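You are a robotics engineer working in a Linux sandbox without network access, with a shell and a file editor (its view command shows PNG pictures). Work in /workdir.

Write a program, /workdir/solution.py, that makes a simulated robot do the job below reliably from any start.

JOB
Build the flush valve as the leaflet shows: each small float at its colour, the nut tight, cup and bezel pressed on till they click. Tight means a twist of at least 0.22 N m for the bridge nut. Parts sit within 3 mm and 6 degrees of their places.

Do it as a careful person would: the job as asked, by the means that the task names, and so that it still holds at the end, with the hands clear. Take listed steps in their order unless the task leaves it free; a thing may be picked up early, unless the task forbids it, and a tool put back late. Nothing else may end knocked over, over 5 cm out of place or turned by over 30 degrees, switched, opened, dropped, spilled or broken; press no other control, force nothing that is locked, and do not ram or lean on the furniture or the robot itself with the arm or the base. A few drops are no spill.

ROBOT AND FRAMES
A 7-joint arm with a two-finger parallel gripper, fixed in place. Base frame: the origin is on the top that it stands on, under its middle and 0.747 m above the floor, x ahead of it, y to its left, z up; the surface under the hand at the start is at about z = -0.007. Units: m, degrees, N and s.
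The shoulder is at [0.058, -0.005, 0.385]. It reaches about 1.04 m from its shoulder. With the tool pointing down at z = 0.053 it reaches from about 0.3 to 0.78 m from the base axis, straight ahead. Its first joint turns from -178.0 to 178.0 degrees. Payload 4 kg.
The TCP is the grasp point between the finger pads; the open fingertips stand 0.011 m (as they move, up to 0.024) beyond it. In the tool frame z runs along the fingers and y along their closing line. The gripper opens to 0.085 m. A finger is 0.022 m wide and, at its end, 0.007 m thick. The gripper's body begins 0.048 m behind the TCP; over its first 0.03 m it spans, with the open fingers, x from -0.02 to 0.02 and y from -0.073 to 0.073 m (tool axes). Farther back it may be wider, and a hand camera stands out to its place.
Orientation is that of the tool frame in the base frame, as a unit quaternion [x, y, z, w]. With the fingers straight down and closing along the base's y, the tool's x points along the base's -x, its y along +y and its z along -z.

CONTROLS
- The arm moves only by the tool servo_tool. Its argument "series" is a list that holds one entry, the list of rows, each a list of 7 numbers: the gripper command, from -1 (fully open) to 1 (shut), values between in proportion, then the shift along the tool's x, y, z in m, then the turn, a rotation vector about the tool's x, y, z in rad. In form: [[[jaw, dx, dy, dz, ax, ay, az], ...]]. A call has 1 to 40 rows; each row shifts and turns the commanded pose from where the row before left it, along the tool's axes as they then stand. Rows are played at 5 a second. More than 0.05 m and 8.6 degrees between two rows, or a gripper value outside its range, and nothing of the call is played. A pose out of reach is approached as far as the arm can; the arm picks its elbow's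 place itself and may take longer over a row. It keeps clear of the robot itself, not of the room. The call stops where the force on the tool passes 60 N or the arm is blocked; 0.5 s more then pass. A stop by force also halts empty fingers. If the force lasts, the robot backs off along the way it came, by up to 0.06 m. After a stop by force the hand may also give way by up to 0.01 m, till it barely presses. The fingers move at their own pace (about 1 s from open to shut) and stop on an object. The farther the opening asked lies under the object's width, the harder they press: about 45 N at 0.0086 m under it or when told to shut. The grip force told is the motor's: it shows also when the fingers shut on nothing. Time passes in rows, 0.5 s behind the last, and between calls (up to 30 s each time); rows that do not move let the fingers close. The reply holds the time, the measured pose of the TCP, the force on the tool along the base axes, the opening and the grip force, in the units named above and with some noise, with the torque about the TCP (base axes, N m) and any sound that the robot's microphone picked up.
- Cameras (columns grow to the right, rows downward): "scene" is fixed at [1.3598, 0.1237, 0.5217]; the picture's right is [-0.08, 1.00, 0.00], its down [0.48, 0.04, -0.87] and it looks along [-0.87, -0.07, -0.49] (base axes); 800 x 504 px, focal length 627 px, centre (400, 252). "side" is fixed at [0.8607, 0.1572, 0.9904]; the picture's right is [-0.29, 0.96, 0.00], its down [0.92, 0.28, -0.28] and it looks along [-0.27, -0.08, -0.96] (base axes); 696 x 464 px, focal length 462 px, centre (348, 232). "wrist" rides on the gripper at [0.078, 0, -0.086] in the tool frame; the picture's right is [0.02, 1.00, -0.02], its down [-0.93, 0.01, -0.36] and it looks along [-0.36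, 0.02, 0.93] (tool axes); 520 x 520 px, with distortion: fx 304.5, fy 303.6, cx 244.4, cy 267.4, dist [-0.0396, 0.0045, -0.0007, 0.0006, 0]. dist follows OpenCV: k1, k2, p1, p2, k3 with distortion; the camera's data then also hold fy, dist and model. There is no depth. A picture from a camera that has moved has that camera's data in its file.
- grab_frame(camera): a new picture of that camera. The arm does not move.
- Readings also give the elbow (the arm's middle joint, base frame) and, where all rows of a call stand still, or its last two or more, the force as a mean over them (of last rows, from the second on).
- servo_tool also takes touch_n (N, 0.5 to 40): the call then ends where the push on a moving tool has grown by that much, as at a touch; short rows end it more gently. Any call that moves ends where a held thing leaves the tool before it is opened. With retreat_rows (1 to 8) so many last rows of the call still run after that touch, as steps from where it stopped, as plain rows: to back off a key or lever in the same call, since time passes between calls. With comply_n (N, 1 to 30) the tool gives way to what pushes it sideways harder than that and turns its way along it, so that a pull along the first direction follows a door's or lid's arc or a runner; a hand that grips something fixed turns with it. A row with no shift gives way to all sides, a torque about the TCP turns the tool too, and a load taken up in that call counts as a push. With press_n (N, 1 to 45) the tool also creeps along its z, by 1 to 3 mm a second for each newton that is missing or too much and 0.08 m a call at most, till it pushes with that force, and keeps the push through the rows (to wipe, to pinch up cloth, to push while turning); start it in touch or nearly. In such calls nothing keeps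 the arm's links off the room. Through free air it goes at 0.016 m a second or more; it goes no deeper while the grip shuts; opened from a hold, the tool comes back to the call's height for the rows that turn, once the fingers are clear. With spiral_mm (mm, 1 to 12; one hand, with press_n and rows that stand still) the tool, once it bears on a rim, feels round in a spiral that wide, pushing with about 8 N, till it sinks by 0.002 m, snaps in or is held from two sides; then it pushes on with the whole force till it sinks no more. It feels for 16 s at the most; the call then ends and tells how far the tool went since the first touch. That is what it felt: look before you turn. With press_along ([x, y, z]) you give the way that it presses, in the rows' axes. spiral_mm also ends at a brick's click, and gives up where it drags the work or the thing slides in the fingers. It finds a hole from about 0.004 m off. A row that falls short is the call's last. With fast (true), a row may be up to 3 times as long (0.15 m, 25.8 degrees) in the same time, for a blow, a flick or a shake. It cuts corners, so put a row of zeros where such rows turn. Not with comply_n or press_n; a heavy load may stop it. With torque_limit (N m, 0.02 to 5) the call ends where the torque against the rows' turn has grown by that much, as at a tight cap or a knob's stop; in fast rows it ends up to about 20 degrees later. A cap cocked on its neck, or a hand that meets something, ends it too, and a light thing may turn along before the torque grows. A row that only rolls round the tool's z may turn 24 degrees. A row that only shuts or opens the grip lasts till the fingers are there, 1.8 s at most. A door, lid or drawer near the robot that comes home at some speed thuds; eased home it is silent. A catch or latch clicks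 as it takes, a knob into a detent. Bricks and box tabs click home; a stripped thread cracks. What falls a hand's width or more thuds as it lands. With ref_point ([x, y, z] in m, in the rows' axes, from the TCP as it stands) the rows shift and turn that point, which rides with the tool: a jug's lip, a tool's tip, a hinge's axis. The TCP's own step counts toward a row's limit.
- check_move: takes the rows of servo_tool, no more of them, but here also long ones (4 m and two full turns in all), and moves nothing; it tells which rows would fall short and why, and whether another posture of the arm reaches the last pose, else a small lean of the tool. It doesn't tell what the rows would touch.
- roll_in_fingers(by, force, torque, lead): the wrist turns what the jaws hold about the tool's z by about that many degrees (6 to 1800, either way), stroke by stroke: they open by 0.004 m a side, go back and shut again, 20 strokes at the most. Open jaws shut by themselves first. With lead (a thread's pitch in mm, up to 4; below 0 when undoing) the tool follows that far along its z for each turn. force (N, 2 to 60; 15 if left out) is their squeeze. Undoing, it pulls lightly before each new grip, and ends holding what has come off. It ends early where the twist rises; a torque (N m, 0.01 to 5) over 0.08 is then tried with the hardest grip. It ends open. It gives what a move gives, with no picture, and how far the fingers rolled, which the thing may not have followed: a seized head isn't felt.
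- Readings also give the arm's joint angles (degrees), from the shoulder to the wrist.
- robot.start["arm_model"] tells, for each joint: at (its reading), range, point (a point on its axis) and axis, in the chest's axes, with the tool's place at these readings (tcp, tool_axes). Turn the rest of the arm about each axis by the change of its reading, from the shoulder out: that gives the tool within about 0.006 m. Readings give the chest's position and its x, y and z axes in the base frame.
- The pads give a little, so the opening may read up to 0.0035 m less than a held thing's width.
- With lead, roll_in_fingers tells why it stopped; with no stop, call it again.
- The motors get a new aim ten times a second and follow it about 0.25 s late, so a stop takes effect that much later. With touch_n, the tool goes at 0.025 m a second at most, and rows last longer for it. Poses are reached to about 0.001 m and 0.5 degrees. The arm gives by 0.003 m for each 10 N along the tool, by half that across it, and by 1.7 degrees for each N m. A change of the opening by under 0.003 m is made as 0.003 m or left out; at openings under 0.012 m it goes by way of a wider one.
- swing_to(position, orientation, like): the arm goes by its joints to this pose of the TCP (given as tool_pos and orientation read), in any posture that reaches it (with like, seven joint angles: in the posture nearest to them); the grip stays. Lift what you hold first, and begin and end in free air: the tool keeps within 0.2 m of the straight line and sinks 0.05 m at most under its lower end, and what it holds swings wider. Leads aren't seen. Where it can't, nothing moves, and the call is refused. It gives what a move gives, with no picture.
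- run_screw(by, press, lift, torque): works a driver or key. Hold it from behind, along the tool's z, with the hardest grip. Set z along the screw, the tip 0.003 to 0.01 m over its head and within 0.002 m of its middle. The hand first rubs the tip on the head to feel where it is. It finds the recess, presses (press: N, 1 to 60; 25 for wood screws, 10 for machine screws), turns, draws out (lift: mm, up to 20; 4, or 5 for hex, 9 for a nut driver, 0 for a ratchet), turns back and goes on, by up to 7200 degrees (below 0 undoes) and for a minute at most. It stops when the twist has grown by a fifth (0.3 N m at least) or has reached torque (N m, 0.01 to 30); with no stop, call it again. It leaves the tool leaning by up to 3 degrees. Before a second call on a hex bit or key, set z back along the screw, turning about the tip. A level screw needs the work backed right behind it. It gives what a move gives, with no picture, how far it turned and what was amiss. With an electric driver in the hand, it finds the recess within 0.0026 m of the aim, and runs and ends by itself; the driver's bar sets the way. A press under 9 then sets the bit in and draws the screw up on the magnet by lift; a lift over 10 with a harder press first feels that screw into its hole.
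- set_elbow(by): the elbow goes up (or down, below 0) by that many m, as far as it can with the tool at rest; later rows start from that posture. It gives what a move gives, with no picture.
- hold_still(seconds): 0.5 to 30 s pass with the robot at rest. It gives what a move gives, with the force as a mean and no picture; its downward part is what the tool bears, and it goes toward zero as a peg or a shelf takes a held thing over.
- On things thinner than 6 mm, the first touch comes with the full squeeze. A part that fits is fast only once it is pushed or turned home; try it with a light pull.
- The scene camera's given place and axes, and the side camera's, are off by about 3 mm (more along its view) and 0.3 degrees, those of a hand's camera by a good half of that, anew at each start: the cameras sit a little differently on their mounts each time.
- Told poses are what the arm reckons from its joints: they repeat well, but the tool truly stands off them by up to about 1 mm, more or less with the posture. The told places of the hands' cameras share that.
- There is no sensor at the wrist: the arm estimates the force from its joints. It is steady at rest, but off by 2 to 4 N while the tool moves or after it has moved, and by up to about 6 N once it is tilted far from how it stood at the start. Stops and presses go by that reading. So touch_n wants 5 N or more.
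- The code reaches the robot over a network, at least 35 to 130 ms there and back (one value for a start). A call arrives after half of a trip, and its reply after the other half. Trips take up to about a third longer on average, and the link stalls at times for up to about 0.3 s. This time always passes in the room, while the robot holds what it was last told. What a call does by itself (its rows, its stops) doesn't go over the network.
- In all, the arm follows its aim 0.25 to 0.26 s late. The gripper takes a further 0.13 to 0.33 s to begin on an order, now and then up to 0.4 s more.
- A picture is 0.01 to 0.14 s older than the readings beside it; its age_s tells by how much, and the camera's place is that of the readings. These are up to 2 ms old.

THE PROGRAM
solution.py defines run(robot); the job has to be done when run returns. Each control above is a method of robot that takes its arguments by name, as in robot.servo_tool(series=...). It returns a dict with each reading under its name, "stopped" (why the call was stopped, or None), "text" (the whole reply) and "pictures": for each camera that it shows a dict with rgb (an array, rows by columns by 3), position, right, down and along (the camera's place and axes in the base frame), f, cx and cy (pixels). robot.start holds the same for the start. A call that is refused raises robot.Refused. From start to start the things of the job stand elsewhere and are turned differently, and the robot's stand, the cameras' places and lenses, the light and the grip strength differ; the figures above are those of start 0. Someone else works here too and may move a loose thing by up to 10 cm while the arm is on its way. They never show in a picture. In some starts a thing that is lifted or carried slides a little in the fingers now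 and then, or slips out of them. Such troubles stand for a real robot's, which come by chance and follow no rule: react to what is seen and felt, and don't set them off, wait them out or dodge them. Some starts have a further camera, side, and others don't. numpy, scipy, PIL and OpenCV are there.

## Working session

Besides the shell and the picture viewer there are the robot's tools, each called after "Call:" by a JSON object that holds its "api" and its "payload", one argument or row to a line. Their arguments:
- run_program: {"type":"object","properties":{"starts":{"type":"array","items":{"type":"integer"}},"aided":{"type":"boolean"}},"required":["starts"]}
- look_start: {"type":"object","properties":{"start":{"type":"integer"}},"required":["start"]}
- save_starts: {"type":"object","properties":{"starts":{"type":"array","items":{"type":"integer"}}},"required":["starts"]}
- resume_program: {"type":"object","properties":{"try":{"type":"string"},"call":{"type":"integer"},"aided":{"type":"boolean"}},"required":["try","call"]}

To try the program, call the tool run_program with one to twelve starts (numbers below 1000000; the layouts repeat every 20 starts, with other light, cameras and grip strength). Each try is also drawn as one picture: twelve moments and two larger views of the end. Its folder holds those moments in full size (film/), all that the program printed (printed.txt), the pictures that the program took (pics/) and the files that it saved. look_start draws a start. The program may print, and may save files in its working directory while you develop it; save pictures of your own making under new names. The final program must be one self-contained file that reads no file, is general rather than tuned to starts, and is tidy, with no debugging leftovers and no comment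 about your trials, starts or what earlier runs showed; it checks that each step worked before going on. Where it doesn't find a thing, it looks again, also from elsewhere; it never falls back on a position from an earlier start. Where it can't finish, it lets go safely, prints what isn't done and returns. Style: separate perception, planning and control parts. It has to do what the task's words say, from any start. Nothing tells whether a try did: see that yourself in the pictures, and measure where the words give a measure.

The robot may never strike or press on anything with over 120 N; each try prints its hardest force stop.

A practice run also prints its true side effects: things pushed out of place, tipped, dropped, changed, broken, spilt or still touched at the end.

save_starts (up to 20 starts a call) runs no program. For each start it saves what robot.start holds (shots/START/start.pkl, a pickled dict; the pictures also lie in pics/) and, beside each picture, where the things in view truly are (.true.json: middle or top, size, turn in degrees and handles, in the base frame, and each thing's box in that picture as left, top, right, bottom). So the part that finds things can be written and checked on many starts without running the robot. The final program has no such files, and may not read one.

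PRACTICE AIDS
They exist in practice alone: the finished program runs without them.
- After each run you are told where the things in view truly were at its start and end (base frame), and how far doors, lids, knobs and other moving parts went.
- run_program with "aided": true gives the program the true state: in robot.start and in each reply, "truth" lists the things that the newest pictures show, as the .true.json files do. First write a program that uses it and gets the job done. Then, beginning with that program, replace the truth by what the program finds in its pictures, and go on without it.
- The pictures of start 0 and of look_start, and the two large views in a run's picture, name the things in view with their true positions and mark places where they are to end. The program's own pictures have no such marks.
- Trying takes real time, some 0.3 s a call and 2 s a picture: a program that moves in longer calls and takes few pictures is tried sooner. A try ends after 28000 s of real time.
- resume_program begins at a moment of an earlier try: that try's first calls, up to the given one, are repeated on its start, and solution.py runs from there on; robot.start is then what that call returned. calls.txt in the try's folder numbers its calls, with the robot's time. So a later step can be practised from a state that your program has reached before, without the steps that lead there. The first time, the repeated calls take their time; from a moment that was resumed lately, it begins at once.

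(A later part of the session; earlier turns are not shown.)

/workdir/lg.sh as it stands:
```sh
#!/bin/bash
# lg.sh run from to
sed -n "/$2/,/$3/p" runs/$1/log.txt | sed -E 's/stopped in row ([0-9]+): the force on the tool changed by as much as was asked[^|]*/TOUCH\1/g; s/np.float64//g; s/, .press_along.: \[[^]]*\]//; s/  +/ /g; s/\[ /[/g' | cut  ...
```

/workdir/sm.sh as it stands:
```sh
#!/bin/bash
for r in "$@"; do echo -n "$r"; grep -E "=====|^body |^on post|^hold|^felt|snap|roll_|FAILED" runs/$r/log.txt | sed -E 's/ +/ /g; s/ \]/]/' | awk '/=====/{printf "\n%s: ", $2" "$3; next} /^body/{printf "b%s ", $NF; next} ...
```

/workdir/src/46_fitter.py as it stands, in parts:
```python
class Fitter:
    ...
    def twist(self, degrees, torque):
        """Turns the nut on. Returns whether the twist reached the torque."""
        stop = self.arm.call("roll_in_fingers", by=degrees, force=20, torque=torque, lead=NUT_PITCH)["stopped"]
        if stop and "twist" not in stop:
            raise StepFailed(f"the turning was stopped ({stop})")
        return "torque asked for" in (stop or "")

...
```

Call:
{"api": "run_program", "payload": {
  "starts": [57,61,62,63,64,65],
  "aided": true
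}}

```text
start 57: the program ran to its end; ended at 949 s after 488 calls; force stops 0; side effects: none; picture: runs/036_start57/film.png
truly, at the start (base frame, m): flush valve body middle [0.559, 0.048, 0.081], turned 111.0 degrees; valve seal middle [0.872, -0.101, 0.009], turned 142.0 degrees; valve piston middle [0.828, -0.15, 0.016], turned -1.0 degrees; main float middle [0.789, -0.032, 0.022], turned 169.0 degrees; long float stop middle [0.759, -0.115, 0.025], turned -51.0 degrees; half flush float middle [0.707, -0.166, 0.017], turned 113.0 degrees; short float stop middle [0.736, -0.093, 0.013], turned -53.0 degrees; full flush float middle [0.782, -0.222, 0.017], turned -4.0 degrees; valve bridge middle [0.335, 0.107, 0.007], turned -35.0 degrees; ring button middle [0.46, 0.181, 0.016], turned 20.0 degrees; centre button middle [0.492, 0.227, 0.02], turned -110.0 degrees; bridge nut middle [0.399, 0.144, 0.01], turned -177.0 degrees; button cup middle [0.316, 0.206, 0.018], turned 134.0 degrees; button bezel middle [0.389, 0.256, 0.01], turned 94.0 degrees; flush valve leaflet middle [0.359, -0.15, 0.132], turned 136.0 degrees
truly, at the end (base frame, m): flush valve body middle [0.559, 0.048, 0.081], turned 110.0 degrees; valve seal middle [0.56, 0.049, 0.036], turned 143.0 degrees; valve piston middle [0.559, 0.048, 0.055], turned -47.0 degrees; main float middle [0.559, 0.049, 0.087], turned 114.0 degrees; long float stop middle [0.576, 0.003, 0.052], turned 44.0 degrees; half flush float middle [0.576, 0.003, 0.088], turned -122.0 degrees; short float stop middle [0.543, 0.094, 0.04], turned -63.0 degrees; full flush float middle [0.543, 0.094, 0.063], turned -59.0 degrees; valve bridge middle [0.56, 0.048, 0.122], turned -70.0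 degrees; ring button middle [0.559, 0.047, 0.179], turned 8.0 degrees; centre button middle [0.559, 0.048, 0.183], turned -151.0 degrees; bridge nut middle [0.559, 0.048, 0.133], turned 92.0 degrees; button cup middle [0.559, 0.048, 0.165], turned -130.0 degrees; button bezel middle [0.559, 0.048, 0.176], turned 38.0 degrees; flush valve leaflet middle [0.359, -0.15, 0.132], turned 136.0 degrees
The flush valve is built.

start 61: the program ran to its end; ended at 1172 s after 601 calls; force stops 0; side effects: none; picture: runs/036_start61/film.png
truly, at the start (base frame, m): flush valve body middle [0.519, -0.114, 0.077], turned -86.0 degrees; valve seal middle [0.841, -0.283, 0.009], turned 129.0 degrees; valve piston middle [0.754, -0.216, 0.015], turned -155.0 degrees; main float middle [0.344, 0.15, 0.022], turned 180.0 degrees; long float stop middle [0.513, 0.128, 0.024], turned 69.0 degrees; half flush float middle [0.683, -0.377, 0.016], turned 127.0 degrees; short float stop middle [0.693, -0.218, 0.012], turned -29.0 degrees; full flush float middle [0.611, -0.321, 0.016], turned 121.0 degrees; valve bridge middle [0.292, 0.029, 0.007], turned -56.0 degrees; ring button middle [0.445, 0.057, 0.015], turned 107.0 degrees; centre button middle [0.685, -0.269, 0.019], turned -165.0 degrees; bridge nut middle [0.367, 0.064, 0.009], turned -109.0 degrees; button cup middle [0.755, -0.353, 0.017], turned -2.0 degrees; button bezel middle [0.419, 0.208, 0.01], turned -131.0 degrees; button tray middle [0.383, 0.109, 0.005], turned 121.0 degrees
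truly, at the end (base frame, m): flush valve body middle [0.519, -0.114, 0.077], turned -87.0 degrees; valve seal middle [0.519, -0.115, 0.034], turned -180.0 degrees; valve piston middle [0.52, -0.114, 0.053], turned 116.0 degrees; main float middle [0.518, -0.113, 0.083], turned 138.0 degrees; long float stop middle [0.516, -0.067, 0.05], turned -61.0 degrees; half flush float middle [0.517, -0.068, 0.084], turned 70.0 degrees; short float stop middle [0.521, -0.16, 0.038], turned 76.0 degrees; full flush float middle [0.521, -0.16, 0.06], turned -146.0 degrees; valve bridge middle [0.519, -0.115, 0.116], turned -87.0 degrees; ring button middle [0.519, -0.114, 0.171], turned 121.0 degrees; centre button middle [0.519, -0.113, 0.174], turned -103.0 degrees; bridge nut middle [0.519, -0.114, 0.127], turned -151.0 degrees; button cup middle [0.519, -0.114, 0.158], turned 62.0 degrees; button bezel middle [0.519, -0.114, 0.168], turned -68.0 degrees; flush valve leaflet middle [0.372, -0.338, 0.131], turned 122.0 degrees
button bezel: it would not go on #526; trying again
button bezel: it is no longer where it was #536; trying again
The flush valve is built.

start 62: the program ran to its end; ended at 1043 s after 510 calls; force stops 0; side effects: none; picture: runs/036_start62/film.png
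truly, at the start (base frame, m): flush valve body middle [0.524, 0.109, 0.086], turned 11.0 degrees; valve seal middle [0.815, -0.041, 0.009], turned 149.0 degrees; valve piston middle [0.742, 0.0, 0.016], turned -156.0 degrees; main float middle [0.765, -0.102, 0.023], turned -89.0 degrees; long float stop middle [0.713, -0.089, 0.026], turned -81.0 degrees; half flush float middle [0.654, -0.146, 0.017], turned -52.0 degrees; short float stop middle [0.656, -0.032, 0.013], turned 159.0 degrees; full flush float middle [0.713, -0.16, 0.017], turned 150.0 degrees; valve bridge middle [0.286, 0.228, 0.007], turned -51.0 degrees; ring button middle [0.435, 0.237, 0.016], turned -131.0 degrees; centre button middle [0.463, 0.292, 0.02], turned 100.0 degrees; bridge nut middle [0.362, 0.221, 0.01], turned 12.0 degrees; button cup middle [0.312, 0.303, 0.018], turned 137.0 degrees; button bezel middle [0.404, 0.356, 0.01], turned 4.0 degrees; flush valve leaflet middle [0.325, -0.126, 0.131], turned 140.0 degrees; float tray middle [0.73, -0.085, 0.004], turned 149.0 degrees
truly, at the end (base frame, m): flush valve body middle [0.524, 0.109, 0.086], turned 11.0 degrees; valve seal middle [0.524, 0.109, 0.038], turned 69.0 degrees; valve piston middle [0.524, 0.109, 0.059], turned 124.0 degrees; main float middle [0.524, 0.109, 0.093], turned -93.0 degrees; long float stop middle [0.473, 0.098, 0.055], turned -92.0 degrees; half flush float middle [0.473, 0.098, 0.094], turned -87.0 degrees; short float stop middle [0.575, 0.12, 0.042], turned -173.0 degrees; full flush float middle [0.576, 0.12, 0.067], turned 153.0 degrees; valve bridge middle [0.524, 0.109, 0.13], turned -168.0 degrees; ring button middle [0.524, 0.108, 0.191], turned -55.0 degrees; centre button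 middle [0.524, 0.109, 0.195], turned -12.0 degrees; bridge nut middle [0.524, 0.109, 0.142], turned 144.0 degrees; button cup middle [0.524, 0.109, 0.177], turned 72.0 degrees; button bezel middle [0.524, 0.109, 0.188], turned -18.0 degrees; flush valve leaflet middle [0.325, -0.126, 0.131], turned 140.0 degrees
button bezel: it would not go on #461; trying again
The flush valve is built.

start 63: the program ran to its end; ended at 964 s after 478 calls; force stops 0; side effects: none; picture: runs/036_start63/film.png
truly, at the start (base frame, m): flush valve body middle [0.4, 0.458, 0.085], turned 97.0 degrees; valve seal middle [0.645, 0.591, 0.01], turned -176.0 degrees; valve piston middle [0.567, 0.573, 0.016], turned 63.0 degrees; main float middle [0.669, 0.493, 0.023], turned -37.0 degrees; long float stop middle [0.076, 0.566, 0.026], turned -124.0 degrees; half flush float middle [0.576, 0.398, 0.017], turned -72.0 degrees; short float stop middle [0.519, 0.481, 0.013], turned -49.0 degrees; full flush float middle [0.65, 0.427, 0.017], turned 122.0 degrees; valve bridge middle [0.128, 0.37, 0.008], turned -159.0 degrees; ring button middle [0.099, 0.514, 0.016], turned 45.0 degrees; centre button middle [0.58, 0.465, 0.02], turned 178.0 degrees; bridge nut middle [0.133, 0.456, 0.01], turned -18.0 degrees; button cup middle [0.066, 0.409, 0.018], turned -89.0 degrees; button bezel middle [0.011, 0.485, 0.011], turned 155.0 degrees; flush valve leaflet middle [0.4, 0.159, 0.132], turned 177.0 degrees; float tray middle [0.6, 0.498, 0.005], turned -176.0 degrees
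truly, at the end (base frame, m): flush valve body middle [0.399, 0.458, 0.085], turned 97.0 degrees; valve seal middle [0.399, 0.458, 0.038], turned -131.0 degrees; valve piston middle [0.4, 0.457, 0.058], turned 111.0 degrees; main float middle [0.4, 0.457, 0.092], turned 15.0 degrees; long float stop middle [0.405, 0.407, 0.055], turned -162.0 degrees; half flush float middle [0.406, 0.408, 0.093], turned -35.0 degrees; short float stop middle [0.393, 0.508, 0.042], turned 56.0 degrees; full flush float middle [0.394, 0.509, 0.066], turned -162.0 degrees; valve bridge middle [0.4, 0.458, 0.128], turned -83.0 degrees; ring button middle [0.4, 0.457, 0.188], turned 2.0 degrees; centre button middle [0.4, 0.457, 0.192], turned -147.0 degrees; bridge nut middle [0.399, 0.458, 0.14], turned 66.0 degrees; button cup middle [0.399, 0.458, 0.174], turned 173.0 degrees; button bezel middle [0.399, 0.458, 0.184], turned 88.0 degrees; flush valve leaflet middle [0.4, 0.159, 0.132], turned 177.0 degrees
truly, parts that move: clothes peg jaw turns from 0 (shut) to 21 (open) degrees: -0 at the start, -0 to -0 on the way, -0 at the end
short float stop: it is no longer where it was #125; trying again
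The flush valve is built.

start 64: the program ran to its end; ended at 905 s after 468 calls; force stops 0; side effects: none; picture: runs/036_start64/film.png
truly, at the start (base frame, m): flush valve body middle [0.504, 0.08, 0.08], turned 78.0 degrees; valve seal middle [0.794, -0.049, 0.009], turned 147.0 degrees; valve piston middle [0.726, 0.013, 0.015], turned 174.0 degrees; main float middle [0.262, 0.245, 0.022], turned 121.0 degrees; long float stop middle [0.664, -0.098, 0.025], turned -112.0 degrees; half flush float middle [0.596, -0.147, 0.016], turned 36.0 degrees; short float stop middle [0.66, -0.023, 0.012], turned 111.0 degrees; full flush float middle [0.667, -0.198, 0.016], turned -73.0 degrees; valve bridge middle [0.254, 0.172, 0.007], turned -44.0 degrees; ring button middle [0.372, 0.257, 0.015], turned -176.0 degrees; centre button middle [0.383, 0.309, 0.019], turned 26.0 degrees; bridge nut middle [0.311, 0.209, 0.009], turned 92.0 degrees; button cup middle [0.747, -0.102, 0.017], turned 23.0 degrees; button bezel middle [0.322, 0.32, 0.01], turned -130.0 degrees; flush valve leaflet middle [0.343, -0.183, 0.131], turned 145.0 degrees; float tray middle [0.704, -0.099, 0.004], turned 147.0 degrees
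truly, at the end (base frame, m): flush valve body middle [0.504, 0.08, 0.08], turned 78.0 degrees; valve seal middle [0.505, 0.081, 0.036], turned 59.0 degrees; valve piston middle [0.505, 0.081, 0.055], turned -168.0 degrees; main float middle [0.504, 0.08, 0.087], turned 94.0 degrees; long float stop middle [0.494, 0.032, 0.052], turned 175.0 degrees; half flush float middle [0.494, 0.032, 0.088], turned 158.0 degrees; short float stop middle [0.515, 0.129, 0.039], turned 71.0 degrees; full flush float middle [0.515, 0.129, 0.063], turned 169.0 degrees; valve bridge middle [0.505, 0.08, 0.122], turned 78.0 degrees; ring button middle [0.504, 0.081, 0.179], turned 36.0 degrees; centre button middle [0.504, 0.08, 0.183], turned -11.0 degrees; bridge nut middle [0.504, 0.08, 0.133], turned -98.0 degrees; button cup middle [0.504, 0.08, 0.166], turned -4.0 degrees; button bezel middle [0.504, 0.08, 0.176], turned -156.0 degrees; flush valve leaflet middle [0.343, -0.183, 0.131], turned 145.0 degrees; float tray middle [0.704, -0.099, 0.004], turned 147.0 degrees
The flush valve is built.

start 65: the program ran to its end; ended at 975 s after 496 calls; force stops 0; side effects: none; picture: runs/036_start65/film.png
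truly, at the start (base frame, m): flush valve body middle [0.564, -0.108, 0.072], turned -13.0 degrees; valve seal middle [0.84, -0.308, 0.004], turned 126.0 degrees; valve piston middle [0.771, -0.352, 0.01], turned 150.0 degrees; main float middle [0.349, 0.103, 0.017], turned 162.0 degrees; long float stop middle [0.505, 0.161, 0.02], turned 27.0 degrees; half flush float middle [0.635, -0.321, 0.011], turned 170.0 degrees; short float stop middle [0.715, -0.275, 0.008], turned 147.0 degrees; full flush float middle [0.708, -0.405, 0.011], turned -144.0 degrees; valve bridge middle [0.312, 0.041, 0.003], turned 135.0 degrees; ring button middle [0.457, 0.114, 0.01], turned -51.0 degrees; centre button middle [0.675, -0.321, 0.014], turned 39.0 degrees; bridge nut middle [0.433, 0.026, 0.005], turned 174.0 degrees; button cup middle [0.762, -0.226, 0.012], turned -49.0 degrees; button bezel middle [0.399, 0.198, 0.005], turned 110.0 degrees; flush valve leaflet middle [0.309, -0.221, 0.127], turned 132.0 degrees; float tray middle [0.735, -0.321, 0.0], turned 126.0 degrees
truly, at the end (base frame, m): flush valve body middle [0.564, -0.107, 0.072], turned -19.0 degrees; valve seal middle [0.563, -0.108, 0.03], turned 148.0 degrees; valve piston middle [0.564, -0.107, 0.048], turned 177.0 degrees; main float middle [0.564, -0.107, 0.079], turned -155.0 degrees; long float stop middle [0.52, -0.092, 0.046], turned -52.0 degrees; half flush float middle [0.52, -0.092, 0.08], turned 145.0 degrees; short float stop middle [0.607, -0.122, 0.034], turned 122.0 degrees; full flush float middle [0.607, -0.122, 0.056], turned -125.0 degrees; valve bridge middle [0.564, -0.108, 0.112], turned 160.0 degrees; ring button middle [0.564, -0.107, 0.166], turned -104.0 degrees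; centre button middle [0.564, -0.107, 0.17], turned 29.0 degrees; bridge nut middle [0.564, -0.107, 0.122], turned -93.0 degrees; button cup middle [0.564, -0.107, 0.153], turned -68.0 degrees; button bezel middle [0.564, -0.107, 0.163], turned 91.0 degrees; flush valve leaflet middle [0.309, -0.221, 0.127], turned 132.0 degrees
bridge nut: it has to be taken another way #287; trying again
The flush valve is built.
```

```bash
cd /workdir && for s in 57 61 62 63 64 65; do echo "== $s"; ./sm.sh 036_start$s | grep -E "seal|nut|cup|bezel" | cut -c1-700; grep roll_ runs/036_start$s/log.txt | sed -E 's/  +/ /g; s/force=20,//; s/,lead.*Mz/ Mz/' | cut -c1-150; done
```

```text
== 57
valve seal: h.38/.36 h.43/.36SLID b.86 h.42/.36 b.88 b.87 [T 172.9] h.40/.36 b.85 [T 163.9] [T 117.4] b.91 b.89 P.70(-.52] .1) 
bridge nut: h.94/.93 h.77/.93 b.78 h.79/.93 b.76 b.77 [T 172.9] h.75/.93 b.76 [T 165.6] [F 136.2] b.66 b.74 P.73(4.09] .1) b.78 ROLL ROLL ROLL ROLL b.77 b.74 P.88(-.51] .0) 
button cup: h.76/.80 h.77/.80 b.82 h.81/.80 b.80 b.79 [T 172.8] h.82/.80 b.80 [T 165.] [T 156.8] b.79 b.82 P.80(-.36] .3) b.75 SNAP press_n=35 b.66 b.71 P.74(-1.06] .6) 
button bezel: h.66/.83 h.72/.83SLID b.76 h.74/.83 b.83 b.82 [T 191.] h.72/.83SLID b.80 [T 183.] [T 176.5] b.94 b.84 P.74(.11] .1) b.74 SNAP press_n=15 b.78 b.80 P.76(-1.56] .1) 
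 #303 roll_ by=720,torque=0.154 Mz 0.21 w 57.2/0 
 #304 roll_ by=720,torque=0.154 Mz 0.05 w 56.8/0 the twist at the wrist rose to the torque asked for 
 #305 roll_ by=12,torque=0.275 Mz 0.0 w 56.8/0 the twist at the wrist rose to the torque asked for 
 #306 roll_ by=6,torque=0.374 Mz 0.15 w 56.8/0 the twist at the wrist rose to the torque asked for 
== 61
valve seal: h.59/.53 h.57/.53 b.86 h.55/.53 b.92 b.88 [T 173.] h.51/.53 b.87 [T 164.4] [T 120.2] b.93 b.91 P.81(-.08] .1) 
bridge nut: h.88/.90 h.75/.90 b.77 h.72/.90 b.86 b.82 [T 173.3] h.65/.90 b.82 [T 164.2] [F 136.1] b.84 b.84 P.92(4.16] .1) b.86 ROLL ROLL ROLL ROLL b.89 b.86 P.90(-.21] .1) 
button cup: h.81/.82 h.79/.82 b.77 h.83/.82 b.87 b.82 [T 173.3] h.81/.82 b.85 [T 164.3] [F 156.9] b.86 b.84 P.85(.63] .4) b.86 SNAP press_n=35 b.93 b.88 P.83(-.7] .2) 
button bezel: h.81/.79 h.63/.79SLID b.81 h.59/.79 b.92 b.84 [T 190.3] h.60/.79 b.80 [F 186.3] h.72/.79 b.80 [F 186.3] h.66/.79 b.80 [F 186.5] h.74/.79 b.81 [F 186.5] h.62/.79 b.79 [F 186.5] h.71/.79 b.79 [T 186.3] [F 186.2] h.71/.79 b.77 [F 186.4] h.67/.79 b.80 [F 186.3] h.64/.79 b.79 [F 186.4] h.63/.79 b.80 [F 186.6] h.69/.79 b.79 [F 186.3] h.57/.79 b.79 [F 186.4] h.61/.79 b.79 [F 186.2] h.63/.79 b.79 [F 186.4] [T 4.5] FAIL FAIL h.82/.90 h.62/.90 b.79 h.65/.90 b.86 b.83 [T 191.9] h.65/.90 b.82 [T 185.4] [F 185.1] h.79/.90SLID b.83 [F 186.6] h.78/.90 b.84 [T 183.] [F 176.1] b.67 b.84 P.81(-.34] .3) b.88 SNAP press_n=25 b.87 b.87 P.77(-1.21] .3) 
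 #301 roll_ by=720,torque=0.154 Mz -0.03 w 54.0/0 
 #302 roll_ by=720,torque=0.154 Mz 0.03 w 54.0/0 the twist at the wrist rose to the torque asked for 
 #303 roll_ by=12,torque=0.275 Mz -0.12 w 54.0/0 the twist at the wrist rose to the torque asked for 
 #304 roll_ by=6,torque=0.374 Mz -0.23 w 54.0/0 
== 62
valve seal: h.49/.56 h.41/.56 b.85 h.53/.56SLID b.81 b.70 [T 172.2] h.53/.56 b.71 [T 164.4] [T 119.1] b.89 b.79 P.71(-.32] .1) 
bridge nut: h.76/.85 h.81/.85 b.80 h.83/.85 b.85 b.68 [T 172.7] h.83/.85 b.67 [T 164.9] [F 136.3] b.87 b.62 P.64(5.04] 1.9) b.77 ROLL ROLL ROLL ROLL b.74 b.73 P.66(-.52] .0) 
button cup: h.62/.67SLID h.72/.67 b.88 h.82/.67 b.79 b.74 [T 172.3] h.81/.67 b.80 [T 164.7] [T 157.4] b.79 b.77 P.58(.73] .2) b.84 SNAP press_n=35 b.79 b.68 P.63(-.36] .4) 
button bezel: h.75/.81 h.67/.81SLID b.81 h.63/.81 b.72 b.80 [T 190.7] h.75/.81 b.76 [T 184.7] [F 184.4] h.59/.81SLID b.73 [F 5.5] FAIL h.73/.86 h.70/.86SLID b.90 h.66/.86 b.75 b.81 [T 190.6] h.74/.86 b.78 [T 183.5] [T 176.9] b.76 b.81 P.61(.29] .1) b.83 SNAP press_n=25 b.79 b.77 P.61(-1.44] .0) 
 #310 roll_ by=720,torque=0.154 Mz -0.06 w 60.9/0 
 #311 roll_ by=720,torque=0.154 Mz -0.06 w 60.5/0 the twist at the wrist rose to the torque asked for 
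 #312 roll_ by=12,torque=0.275 Mz 0.06 w 60.5/0 the twist at the wrist rose to the torque asked for 
 #313 roll_ by=6,torque=0.374 Mz -0.01 w 60.5/0 the twist at the wrist rose to the torque asked for 
== 63
valve seal: h.63/.59 h.65/.59SLID b.89 h.65/.59 b.94 b.90 [T 172.9] h.64/.59 b.88 [T 165.5] [T 119.4] b.93 b.81 P.62(-.51] .0) 
bridge nut: h.82/.85 h.86/.85 b.86 h.86/.85 b.79 b.83 [T 172.8] h.86/.85 b.82 [T 165.4] [F 137.9] b.83 b.76 P.75(5.53] .1) b.77 ROLL ROLL ROLL ROLL b.85 b.84 P.85(-.11] .0) 
button cup: h.72/.73 h.81/.73 b.93 h.76/.73 b.84 b.88 [T 172.7] h.75/.73 b.84 [T 164.7] [T 156.4] b.88 b.87 P.77(.61] .4) b.74 SNAP press_n=25 b.89 b.85 P.79(-.58] .3) 
button bezel: h.73/.88 h.73/.88SLID b.96 h.73/.88 b.76 b.82 [T 190.7] h.77/.88SLID b.84 [T 182.6] [T 174.9] b.85 b.87 P.84(-.34] .0) b.74 SNAP press_n=25 b.90 b.83 P.84(-1.39] .2) 
 #317 roll_ by=720,torque=0.154 Mz 0.03 w 59.6/0 
 #318 roll_ by=720,torque=0.154 Mz 0.14 w 58.4/0 the twist at the wrist rose to the torque asked for 
 #319 roll_ by=12,torque=0.275 Mz 0.02 w 58.4/0 the twist at the wrist rose to the torque asked for 
 #320 roll_ by=6,torque=0.374 Mz 0.14 w 58.4/0 the twist at the wrist rose to the torque asked for 
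== 64
valve seal: h.60/.63 h.60/.63SLID b.89 h.63/.63 b.86 b.85 [T 172.3] h.62/.63 b.84 [T 164.9] [T 118.3] b.92 b.91 P.71(-.28] .1) 
bridge nut: h.83/.85 h.88/.85 b.76 h.87/.85 b.86 b.79 [T 172.8] h.90/.85 b.77 [T 165.2] [F 135.8] b.90 b.82 P.84(4.1] .1) b.72 ROLL ROLL ROLL ROLL b.86 b.83 P.87(-.11] .1) 
button cup: h.76/.77 h.79/.77 b.80 h.79/.77 b.75 b.77 [T 173.6] h.78/.77 b.77 [T 164.4] [F 156.8] b.83 b.79 P.86(-.02] .2) b.67 SNAP press_n=25 b.85 b.76 P.86(-1.13] .4) 
button bezel: h.85/.82 h.59/.82 b.85 h.59/.82 b.79 b.77 [T 191.9] h.58/.82 b.78 [T 183.6] [T 175.5] b.79 b.80 P.73(-.03] .2) b.69 SNAP press_n=25 b.85 b.82 P.75(-1.08] .1) 
 #303 roll_ by=720,torque=0.154 Mz -0.37 w 57.2/0 
 #304 roll_ by=720,torque=0.154 Mz -0.35 w 56.7/0 the twist at the wrist rose to the torque asked for 
 #305 roll_ by=12,torque=0.275 Mz -0.37 w 56.7/0 the twist at the wrist rose to the torque asked for 
 #306 roll_ by=6,torque=0.374 Mz -0.36 w 56.7/0 the twist at the wrist rose to the torque asked for 
== 65
valve seal: h.47/.53 h.63/.53SLID b.83 h.61/.53 b.88 b.84 [T 173.6] h.56/.53 b.84 [T 164.5] [T 119.5] b.89 b.89 P.74(-.18] .2) 
bridge nut: h.84/.87 FAIL [T 3.5] FAIL h.77/.79 h.78/.79 b.77 h.84/.79 b.80 b.78 [T 174.3] h.87/.79 b.80 [T 164.8] [F 138.2] b.84 b.81 P.80(5.39] .1) b.83 ROLL ROLL ROLL ROLL b.50 b.80 P.90(.31] .0) 
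button cup: h.80/.83 h.75/.83 b.76 h.74/.83 b.75 b.75 [T 173.9] h.75/.83 b.72 [T 165.4] [F 157.2] b.81 b.81 P.82(.53] .3) b.80 SNAP press_n=25 b.88 b.73 P.70(-.71] .3) 
button bezel: h.68/.74 h.67/.74SLID b.71 h.69/.74 b.74 b.79 [T 190.8] h.57/.74 b.74 [T 182.4] [T 175.1] b.87 b.84 P.63(-.06] .3) b.77 SNAP press_n=25 b.88 b.84 P.63(-.96] .2) 
 #328 roll_ by=720,torque=0.154 Mz 0.15 w 54.8/0 
 #329 roll_ by=720,torque=0.154 Mz -0.07 w 54.4/0 the twist at the wrist rose to the torque asked for 
 #330 roll_ by=12,torque=0.275 Mz 0.12 w 54.0/0 the twist at the wrist rose to the torque asked for 
 #331 roll_ by=6,torque=0.374 Mz -0.07 w 54.0/0 the twist at the wrist rose to the torque asked for 
```

```bash
cd /workdir && for s in 57 63 64 65; do ./lg.sh 036_start$s "===== button bezel" "NOTHING" 120 | grep -E "^hold|^travel" | head -7; echo; done; ./lg.sh 036_start61 "===== button bezel" "NOTHING" 130 | grep -vE "servo p" | head -42;  echo;  ./lg.sh 036_start62 "===== button bezel" "#461 " 130 | grep -vE "servo p"
```

```text
travel n=298 cost 4.5 tilt 30 gap 6 q [34. 48. 27. 120. 102. -51. -20.]
hold True sup 0.66/0.83 TRUE d[0.3 0.3 -0.6] tilt 0
travel n=21 cost 4.1 tilt 30 gap 0 q [21. 28. 49. 125. 108. -53. -53.]
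hold True sup 0.72/0.83 SLID [-0.37 -0. -0.45] 0.3 TRUE d[0.4 0.3 0.9] tilt 0
hold True sup 0.74/0.83 TRUE d[0.8 0.3 0.4] tilt 0
hold True sup 0.72/0.83 SLID [0.77 0.01 1.59] -0.4 TRUE d[-0.3 -0.4 -0.7] tilt 0
travel n=21 cost 0.9 tilt 0 gap 0 q [42. 49. 67. 90. 134. -73. -132.]

travel n=288 cost 3.9 tilt 30 gap 6 q [50. 57. -42. 112. 24. 13. 53.]
hold True sup 0.73/0.88 TRUE d[0.4 0.4 0.4] tilt 0
travel n=15 cost 3.6 tilt 30 gap 0 q [16. 30. -38. 115. 3. 16. 33.]
hold True sup 0.73/0.88 SLID [-0.49 0.01 -0.87] 0.1 TRUE d[0. 0.5 0.4] tilt 0
hold True sup 0.73/0.88 TRUE d[0.2 0.7 1.4] tilt 0
hold True sup 0.77/0.88 SLID [0.09 -0. 0.47] -0.0 TRUE d[0.3 -0. 0.1] tilt 0
travel n=22 cost 0.4 tilt 0 gap 0 q [54. 42. 0. 72. -0. 66. -38.]

travel n=318 cost 4.0 tilt 30 gap 6 q [106. 56. 49. 122. -32. 16. -58.]
hold True sup 0.85/0.82 TRUE d[-0.3 -0.4 -0.6] tilt 0
travel n=20 cost 3.9 tilt 30 gap 0 q [76. 38. 57. 113. -6. 34. -66.]
hold True sup 0.59/0.82 TRUE d[0.3 -0.2 -0.3] tilt 0
hold True sup 0.59/0.82 TRUE d[-0.2 -0.5 -0.6] tilt 0
hold True sup 0.58/0.82 TRUE d[-0. -0.3 -0.2] tilt 0
travel n=21 cost 0.3 tilt 0 gap 0 q [22. 29. 17. 99. -10. 53. 14.]

travel n=298 cost 4.1 tilt 30 gap 6 q [85. 54. 45. 128. -36. 7. -51.]
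hold True sup 0.68/0.74 TRUE d[-0.5 -0.4 -1.4] tilt 0
travel n=20 cost 4.1 tilt 30 gap 0 q [49. 41. 58. 113. -26. 25. -32.]
hold True sup 0.67/0.74 SLID [-0.48 0. -1.23] 0.1 TRUE d[0.5 -1.1 -0.2] tilt 0
hold True sup 0.69/0.74 TRUE d[0.2 -0.4 0.4] tilt 0
hold True sup 0.57/0.74 TRUE d[0.1 -0.2 0.4] tilt 0
travel n=21 cost 0.4 tilt 0 gap 0 q [-6. 37. 11. 87. -8. 57. 49.]

===== button bezel cpu 88
travel n=330 cost 4.4 tilt 30 gap 6 q [89. 61. 57. 117. -39. 28. -59.]
 #425 picture pick button bezel t=832
parts seen 1 known 1 missing [] []
 #427 picture pick button bezel t=834
parts seen 1 known 1 missing [] []
 #429 servo touch_n=9 p [415.7 211.7 29.9] e [0.2 0.2 0.3] F [-1.4 0.4 0.3] Mz 0.05 w 65.2/0 
 #431 picture close_on button bezel t=839
 #433 picture pick button bezel t=841
hold True sup 0.81/0.79 TRUE d[0.2 -0.4 -0.5] tilt 0
travel n=20 cost 4.3 tilt 30 gap 0 q [56. 42. 66. 117. -28. 27. -36.]
 #436 picture put button bezel t=846
hold True sup 0.63/0.79 SLID [0.45 0. -0.04] -0.1 TRUE d[-0.2 -0.2 -0.4] tilt 0
body 1 [-0.24 0.79 -0.05] [0.13 0. -0. -0. ] sup 0.81
 #438 picture put button bezel t=849
hold True sup 0.59/0.79 TRUE d[-0.9 0.2 -0.3] tilt 0
body 1 [0.55 0.28 0. ] [0. 0. -0. 0.] sup 0.92
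body 2 [0.32 0.56 0.02] [0.24 0. -0.01 -0.01] sup 0.84
 #440 servo touch_n=7 p [515. -110.4 202.5] e [-0.2 -0.8 -1. ] F [-0.9 1. 1. ] Mz 0.1 w 52.9/37 
felt True part at [-1. 1.1 190.3]
 #441 picture insert button bezel t=854
hold True sup 0.60/0.79 TRUE d[-0.4 -0.5 -0.7] tilt 0
body 3 [0.09 -0.09 0.04] [-0.08 0. -0.01 -0.01] sup 0.80
 #447 servo touch_n=6 p [518.1 -109.8 198.8] e [0. 0. 0.] F [-1.3 1.3 1.5] Mz 0.16 w 52.9/36 stopped in row 6: TOUCH; the commande
felt False part at [-0.5 -2.2 186.3]
 #449 picture insert button bezel t=868
hold True sup 0.72/0.79 TRUE d[-0.6 -0.2 -0.2] tilt 0
body 3 [-0.03 0.05 0.03] [0.03 0. -0.01 -0.01] sup 0.80
 #451 servo touch_n=6 p [514.5 -109.6 198.8] e [0. 0. 0.] F [-1.2 0.8 0.6] Mz 0.08 w 52.9/37 stopped in row 6: TOUCH; the commande
felt False part at [-0.1 1.6 186.3]
 #453 picture insert button bezel t=873
hold True sup 0.66/0.79 TRUE d[-0. -0.3 -0.3] tilt 0
body 3 [0.05 -0.09 0.04] [-0.05 0.01 -0.01 -0.01] sup 0.80
 #459 servo touch_n=6 p [518.6 -109.3 199. ] e [0. 0. 0.] F [-0.6 0.5 1.6] Mz -0.01 w 52.9/37 stopped in row 7: TOUCH; the command
felt False part at [0.1 -2.7 186.5]
 #461 picture insert button bezel t=888
hold True sup 0.74/0.79 TRUE d[-0.2 0.3 -0.6] tilt 0
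body 3 [-0.07 -0. 0.05] [-0.03 0.01 -0.01 -0.01] sup 0.81
 #463 servo touch_n=6 p [514.6 -109.4 199. ] e [0. 0. 0.] F [-1.4 -0.5 1. ] Mz 0.26 w 52.9/37 stopped in row 6: TOUCH; the command
felt False part at [0.2 1.5 186.5]
 #465 picture insert button bezel t=893
hold True sup 0.62/0.79 TRUE d[-0.3 -0.4 -0.2] tilt 0

===== button bezel cpu 92
travel n=192 cost 3.9 tilt 30 gap 6 q [68. 47. 30. 129. 39. -30. -47.]
 #430 picture pick button bezel t=877
parts seen 1 known 1 missing [] []
 #432 picture pick button bezel t=879
parts seen 1 known 1 missing [] []
 #434 servo touch_n=9 p [401.3 354. 29.1] e [0.4 0.4 0. ] F [-3.1 -0.9 -1. ] Mz 0.05 w 71.1/0 
 #436 picture close_on button bezel t=884
 #438 picture pick button bezel t=886
hold True sup 0.75/0.81 TRUE d[0.2 -0.8 -0.9] tilt 0
travel n=21 cost 3.7 tilt 30 gap 0 q [-57. 43. -76. 124. 45. 27. 13.]
 #441 picture put button bezel t=892
hold True sup 0.67/0.81 SLID [0.36 0. 0.65] -0.4 TRUE d[0.5 -0.3 -1.7] tilt 0
body 1 [-0.35 -1.9 0.07] [0.08 -0. 0. -0. ] sup 0.81
 #443 picture put button bezel t=895
hold True sup 0.63/0.81 TRUE d[-0.1 -0.2 -2.1] tilt 0
body 1 [0.55 -1.84 0.01] [0.2 -0.01 -0. -0. ] sup 0.72
body 2 [-0.03 -1.91 0.09] [0.18 -0. 0. -0. ] sup 0.80
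 #445 servo touch_n=7 p [520.4 104.6 222.5] e [-0.7 -0. -0.2] F [-2.6 -1. -2.7] Mz 0.06 w 58.1/33 
felt True part at [-0.5 -0. 190.7]
 #446 picture insert button bezel t=901
hold True sup 0.75/0.81 TRUE d[0.2 -0.3 -2.3] tilt 1
body 3 [0.5 0.13 0.11] [-0.01 0. 0. 0. ] sup 0.76
 #452 servo touch_n=6 p [520.7 105.1 216.3] e [0. 0. 0.] F [-3.4 -1. 1.1] Mz 0.12 w 58.1/32 
felt True part at [-0.6 0.4 184.7]
 #453 servo touch_n=7 p [520.7 104.8 216. ] e [0. 0. 0.] F [-3.5 -1.8 -2.7] Mz 0.06 w 58.1/31 stopped in row 3: TOUCH; the command
felt False part at [-0.6 0.2 184.4]
 #455 picture insert button bezel t=916
hold True sup 0.59/0.81 SLID [0.51 -0. 0.61] 11.7 TRUE d[-0.4 -0.7 -2.6] tilt 11
body 3 [-0.04 0.01 0.11] [-0.01 0. 0. -0. ] sup 0.73
travel n=80 cost 0.5 tilt 19 gap 0 q [31. 41. -6. 124. 76. -5. -51.]
 #459 servo touch_n=7 p [403.1 294.7 30.8] e [0. 0. 0.] F [-1.6 -2.5 -0.9] Mz 0.1 w 58.1/32 stopped in row 13: TOUCH; the commande
felt False part at [-79. 200. 5.5]
```

```bash
cd /workdir && ./lg.sh 036_start61 "#438 " "#476 " 110 | grep -vE "^body|^hold|picture"; grep -E "^ *(44[0-9]|45[0-2])\b" runs/036_start61/calls.txt | cut -c1-260; ./lg.sh 036_start62 "#443 " "#455 " 110 | grep -vE "^body|^hold|picture"
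```

```text
 #439 servo p [515.3 -110.5 236.8] e [0.1 -0.9 -1.2] F [-2.3 0.7 -0.6] Mz -0.02 w 52.9/37 
 #440 servo touch_n=7 p [515. -110.4 202.5] e [-0.2 -0.8 -1. ] F [-0.9 1. 1. ] Mz 0.1 w 52.9/37 
felt True part at [-1. 1.1 190.3]
 #442 servo p [518.2 -110.4 199.4] e [0.4 -0.8 -0.6] F [-1.5 0. 0.8] Mz 0.06 w 52.9/37 
 #443 servo p [517.5 -109.4 199.4] e [0.2 -0.4 -0.6] F [-1.3 0.5 0.6] Mz 0.15 w 52.9/37 
 #444 servo p [517.4 -110. 199.4] e [-0.1 -0.8 -0.6] F [-1.8 -0.8 -0.4] Mz 0.25 w 52.9/37 
 #445 servo p [517.7 -109.4 199.4] e [0.1 -0.3 -0.6] F [0. 0.8 0.8] Mz -0.06 w 52.9/37 
 #446 servo p [518.2 -110.1 199.5] e [0.5 -0.8 -0.5] F [-2.2 0.3 -0.7] Mz 0.24 w 52.9/37 
 #447 servo touch_n=6 p [518.1 -109.8 198.8] e [0. 0. 0.] F [-1.3 1.3 1.5] Mz 0.16 w 52.9/36 stopped in row 6:
felt False part at [-0.5 -2.2 186.3]
 #448 servo p [518.2 -109.7 202.2] e [0.1 0.1 0.4] F [-2.9 0.9 -1.8] Mz 0.2 w 52.9/37 
 #450 servo p [515. -110. 200.3] e [-0.2 -0.4 0. ] F [-1.4 0.6 0.3] Mz 0.18 w 52.9/38 
 #451 servo touch_n=6 p [514.5 -109.6 198.8] e [0. 0. 0.] F [-1.2 0.8 0.6] Mz 0.08 w 52.9/37 stopped in row 6:
felt False part at [-0.1 1.6 186.3]
 #452 servo p [514.7 -109.5 202.1] e [0.2 0.1 0.3] F [-1. 1. -1.3] Mz 0.1 w 52.9/37 
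 #454 servo p [518.8 -109.4 200.5] e [0.2 0.2 0.2] F [-0.9 0.8 1.5] Mz 0.16 w 52.9/37 
 #455 servo p [518.5 -110.4 200.2] e [0.2 -0.4 -0.1] F [-1.2 1. 0.3] Mz 0.06 w 52.9/37 
 #456 servo p [518.7 -109.5 199.8] e [0.4 0.1 -0.5] F [-0.5 0.9 0.8] Mz 0.06 w 52.9/37 
 #457 servo p [518.8 -109.5 200.2] e [0.6 0.3 -0.1] F [-1. 0.9 -0.2] Mz 0.11 w 52.9/37 
 #458 servo p [518.5 -109.5 200. ] e [0.4 0.4 -0.3] F [-0.7 0.4 -0.4] Mz 0.11 w 52.9/37 
 #459 servo touch_n=6 p [518.6 -109.3 199. ] e [0. 0. 0.] F [-0.6 0.5 1.6] Mz -0.01 w 52.9/37 stopped in row 7
felt False part at [0.1 -2.7 186.5]
 #460 servo p [518.8 -109.2 201.5] e [0.2 0.1 -0.5] F [-0.5 0.5 -0.6] Mz 0.03 w 52.9/37 
 #462 servo p [514.2 -109.7 200.3] e [-0.2 -0.1 -0.2] F [-0.1 0.7 0.3] Mz 0.11 w 52.9/37 
 #463 servo touch_n=6 p [514.6 -109.4 199. ] e [0. 0. 0.] F [-1.4 -0.5 1. ] Mz 0.26 w 52.9/37 stopped in row 6
felt False part at [0.2 1.5 186.5]
 #464 servo p [515. -109.5 202. ] e [0.4 -0.1 0. ] F [-1.3 -1.2 -0.8] Mz 0.24 w 52.9/37 
 #466 servo p [518. -109.1 200.3] e [-0.2 -0.1 -0.2] F [-0.8 -0.2 0.1] Mz 0.18 w 52.9/37 
 #467 servo touch_n=6 p [518.2 -108.8 199. ] e [0. 0. 0.] F [-1.1 -0.2 1.1] Mz 0.16 w 52.9/37 stopped in row 6
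felt False part at [0.6 -2.3 186.5]
 #468 servo p [518.3 -109.2 201.8] e [0.1 -0.4 -0.2] F [-0.8 1.3 -0.3] Mz -0.02 w 52.9/37 
 #470 servo p [514.7 -110.2 200.1] e [-0.1 0.2 -0.4] F [-2.2 1.6 0.2] Mz 0.18 w 52.9/37 
 #471 servo p [514.7 -110.4 200.5] e [-0.1 0.2 0. ] F [-2.3 0.9 0.4] Mz 0.26 w 52.9/37 
 #472 servo touch_n=6 p [515.2 -110.3 198.8] e [0. 0. 0.] F [-2.7 0.8 5.2] Mz 0.26 w 52.9/37 
felt True part at [-0.7 0.9 186.3]
 #473 servo touch_n=7 p [515.4 -110.3 198.7] e [0. 0. 0.] F [-1.7 0.5 -0.6] Mz 0.25 w 52.9/37 stopped in row 2
felt False part at [-0.7 0.6 186.2]
 #474 servo p [514.9 -110.4 201.1] e [-0.5 -0.1 -0.6] F [-0.8 0.8 -1.5] Mz 0.19 w 52.9/37 
 #476 servo p [516.6 -108.9 200.1] e [-0.8 0.1 -0.1] F [-1.6 0.3 -1. ] Mz 0.09 w 52.9/37 
440 854.2 s servo_tool
441 854.2 s grab_frame
442 857.5 s servo_tool
443 859.5 s servo_tool
444 861.5 s servo_tool
445 863.4 s servo_tool
446 865.4 s servo_tool
447 867.1 s servo_tool
448 868.1 s servo_tool
449 868.1 s grab_frame
450 870.7 s servo_tool
451 872.5 s servo_tool
452 873.4 s servo_tool
 #444 servo p [520.6 105.1 260.2] e [-0.5 0.5 0.1] F [-2.3 -2.1 -0.3] Mz 0.03 w 58.1/34 
 #445 servo touch_n=7 p [520.4 104.6 222.5] e [-0.7 -0. -0.2] F [-2.6 -1. -2.7] Mz 0.06 w 58.1/33 
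felt True part at [-0.5 -0. 190.7]
 #447 servo p [521. 104.9 219.3] e [-0.1 0.3 0.1] F [-2.8 -0.9 -2.3] Mz -0.06 w 58.1/34 
 #448 servo p [521.1 104.9 219.7] e [-0. 0.6 0.5] F [-2.2 -1. -1.8] Mz -0.05 w 58.1/34 
 #449 servo p [520.6 104.9 219.4] e [-0.5 0.8 0.2] F [-3.2 0.5 -1.2] Mz -0.14 w 58.1/33 
 #450 servo p [521.3 104.9 219.7] e [-0. 1. 0.5] F [-2.9 -1.3 -1.8] Mz 0.01 w 58.1/33 
 #451 servo p [520.7 104.7 219.4] e [-0.5 0.9 0.2] F [-2.5 -1.2 -1. ] Mz 0.1 w 58.1/33 
 #452 servo touch_n=6 p [520.7 105.1 216.3] e [0. 0. 0.] F [-3.4 -1. 1.1] Mz 0.12 w 58.1/32 
felt True part at [-0.6 0.4 184.7]
 #453 servo touch_n=7 p [520.7 104.8 216. ] e [0. 0. 0.] F [-3.5 -1.8 -2.7] Mz 0.06 w 58.1/31 stopped in row 3
felt False part at [-0.6 0.2 184.4]
 #454 servo p [520.9 104.6 219.2] e [0.2 -0.2 0.2] F [-3.1 -1.2 -2.4] Mz -0.14 w 58.1/32 
```

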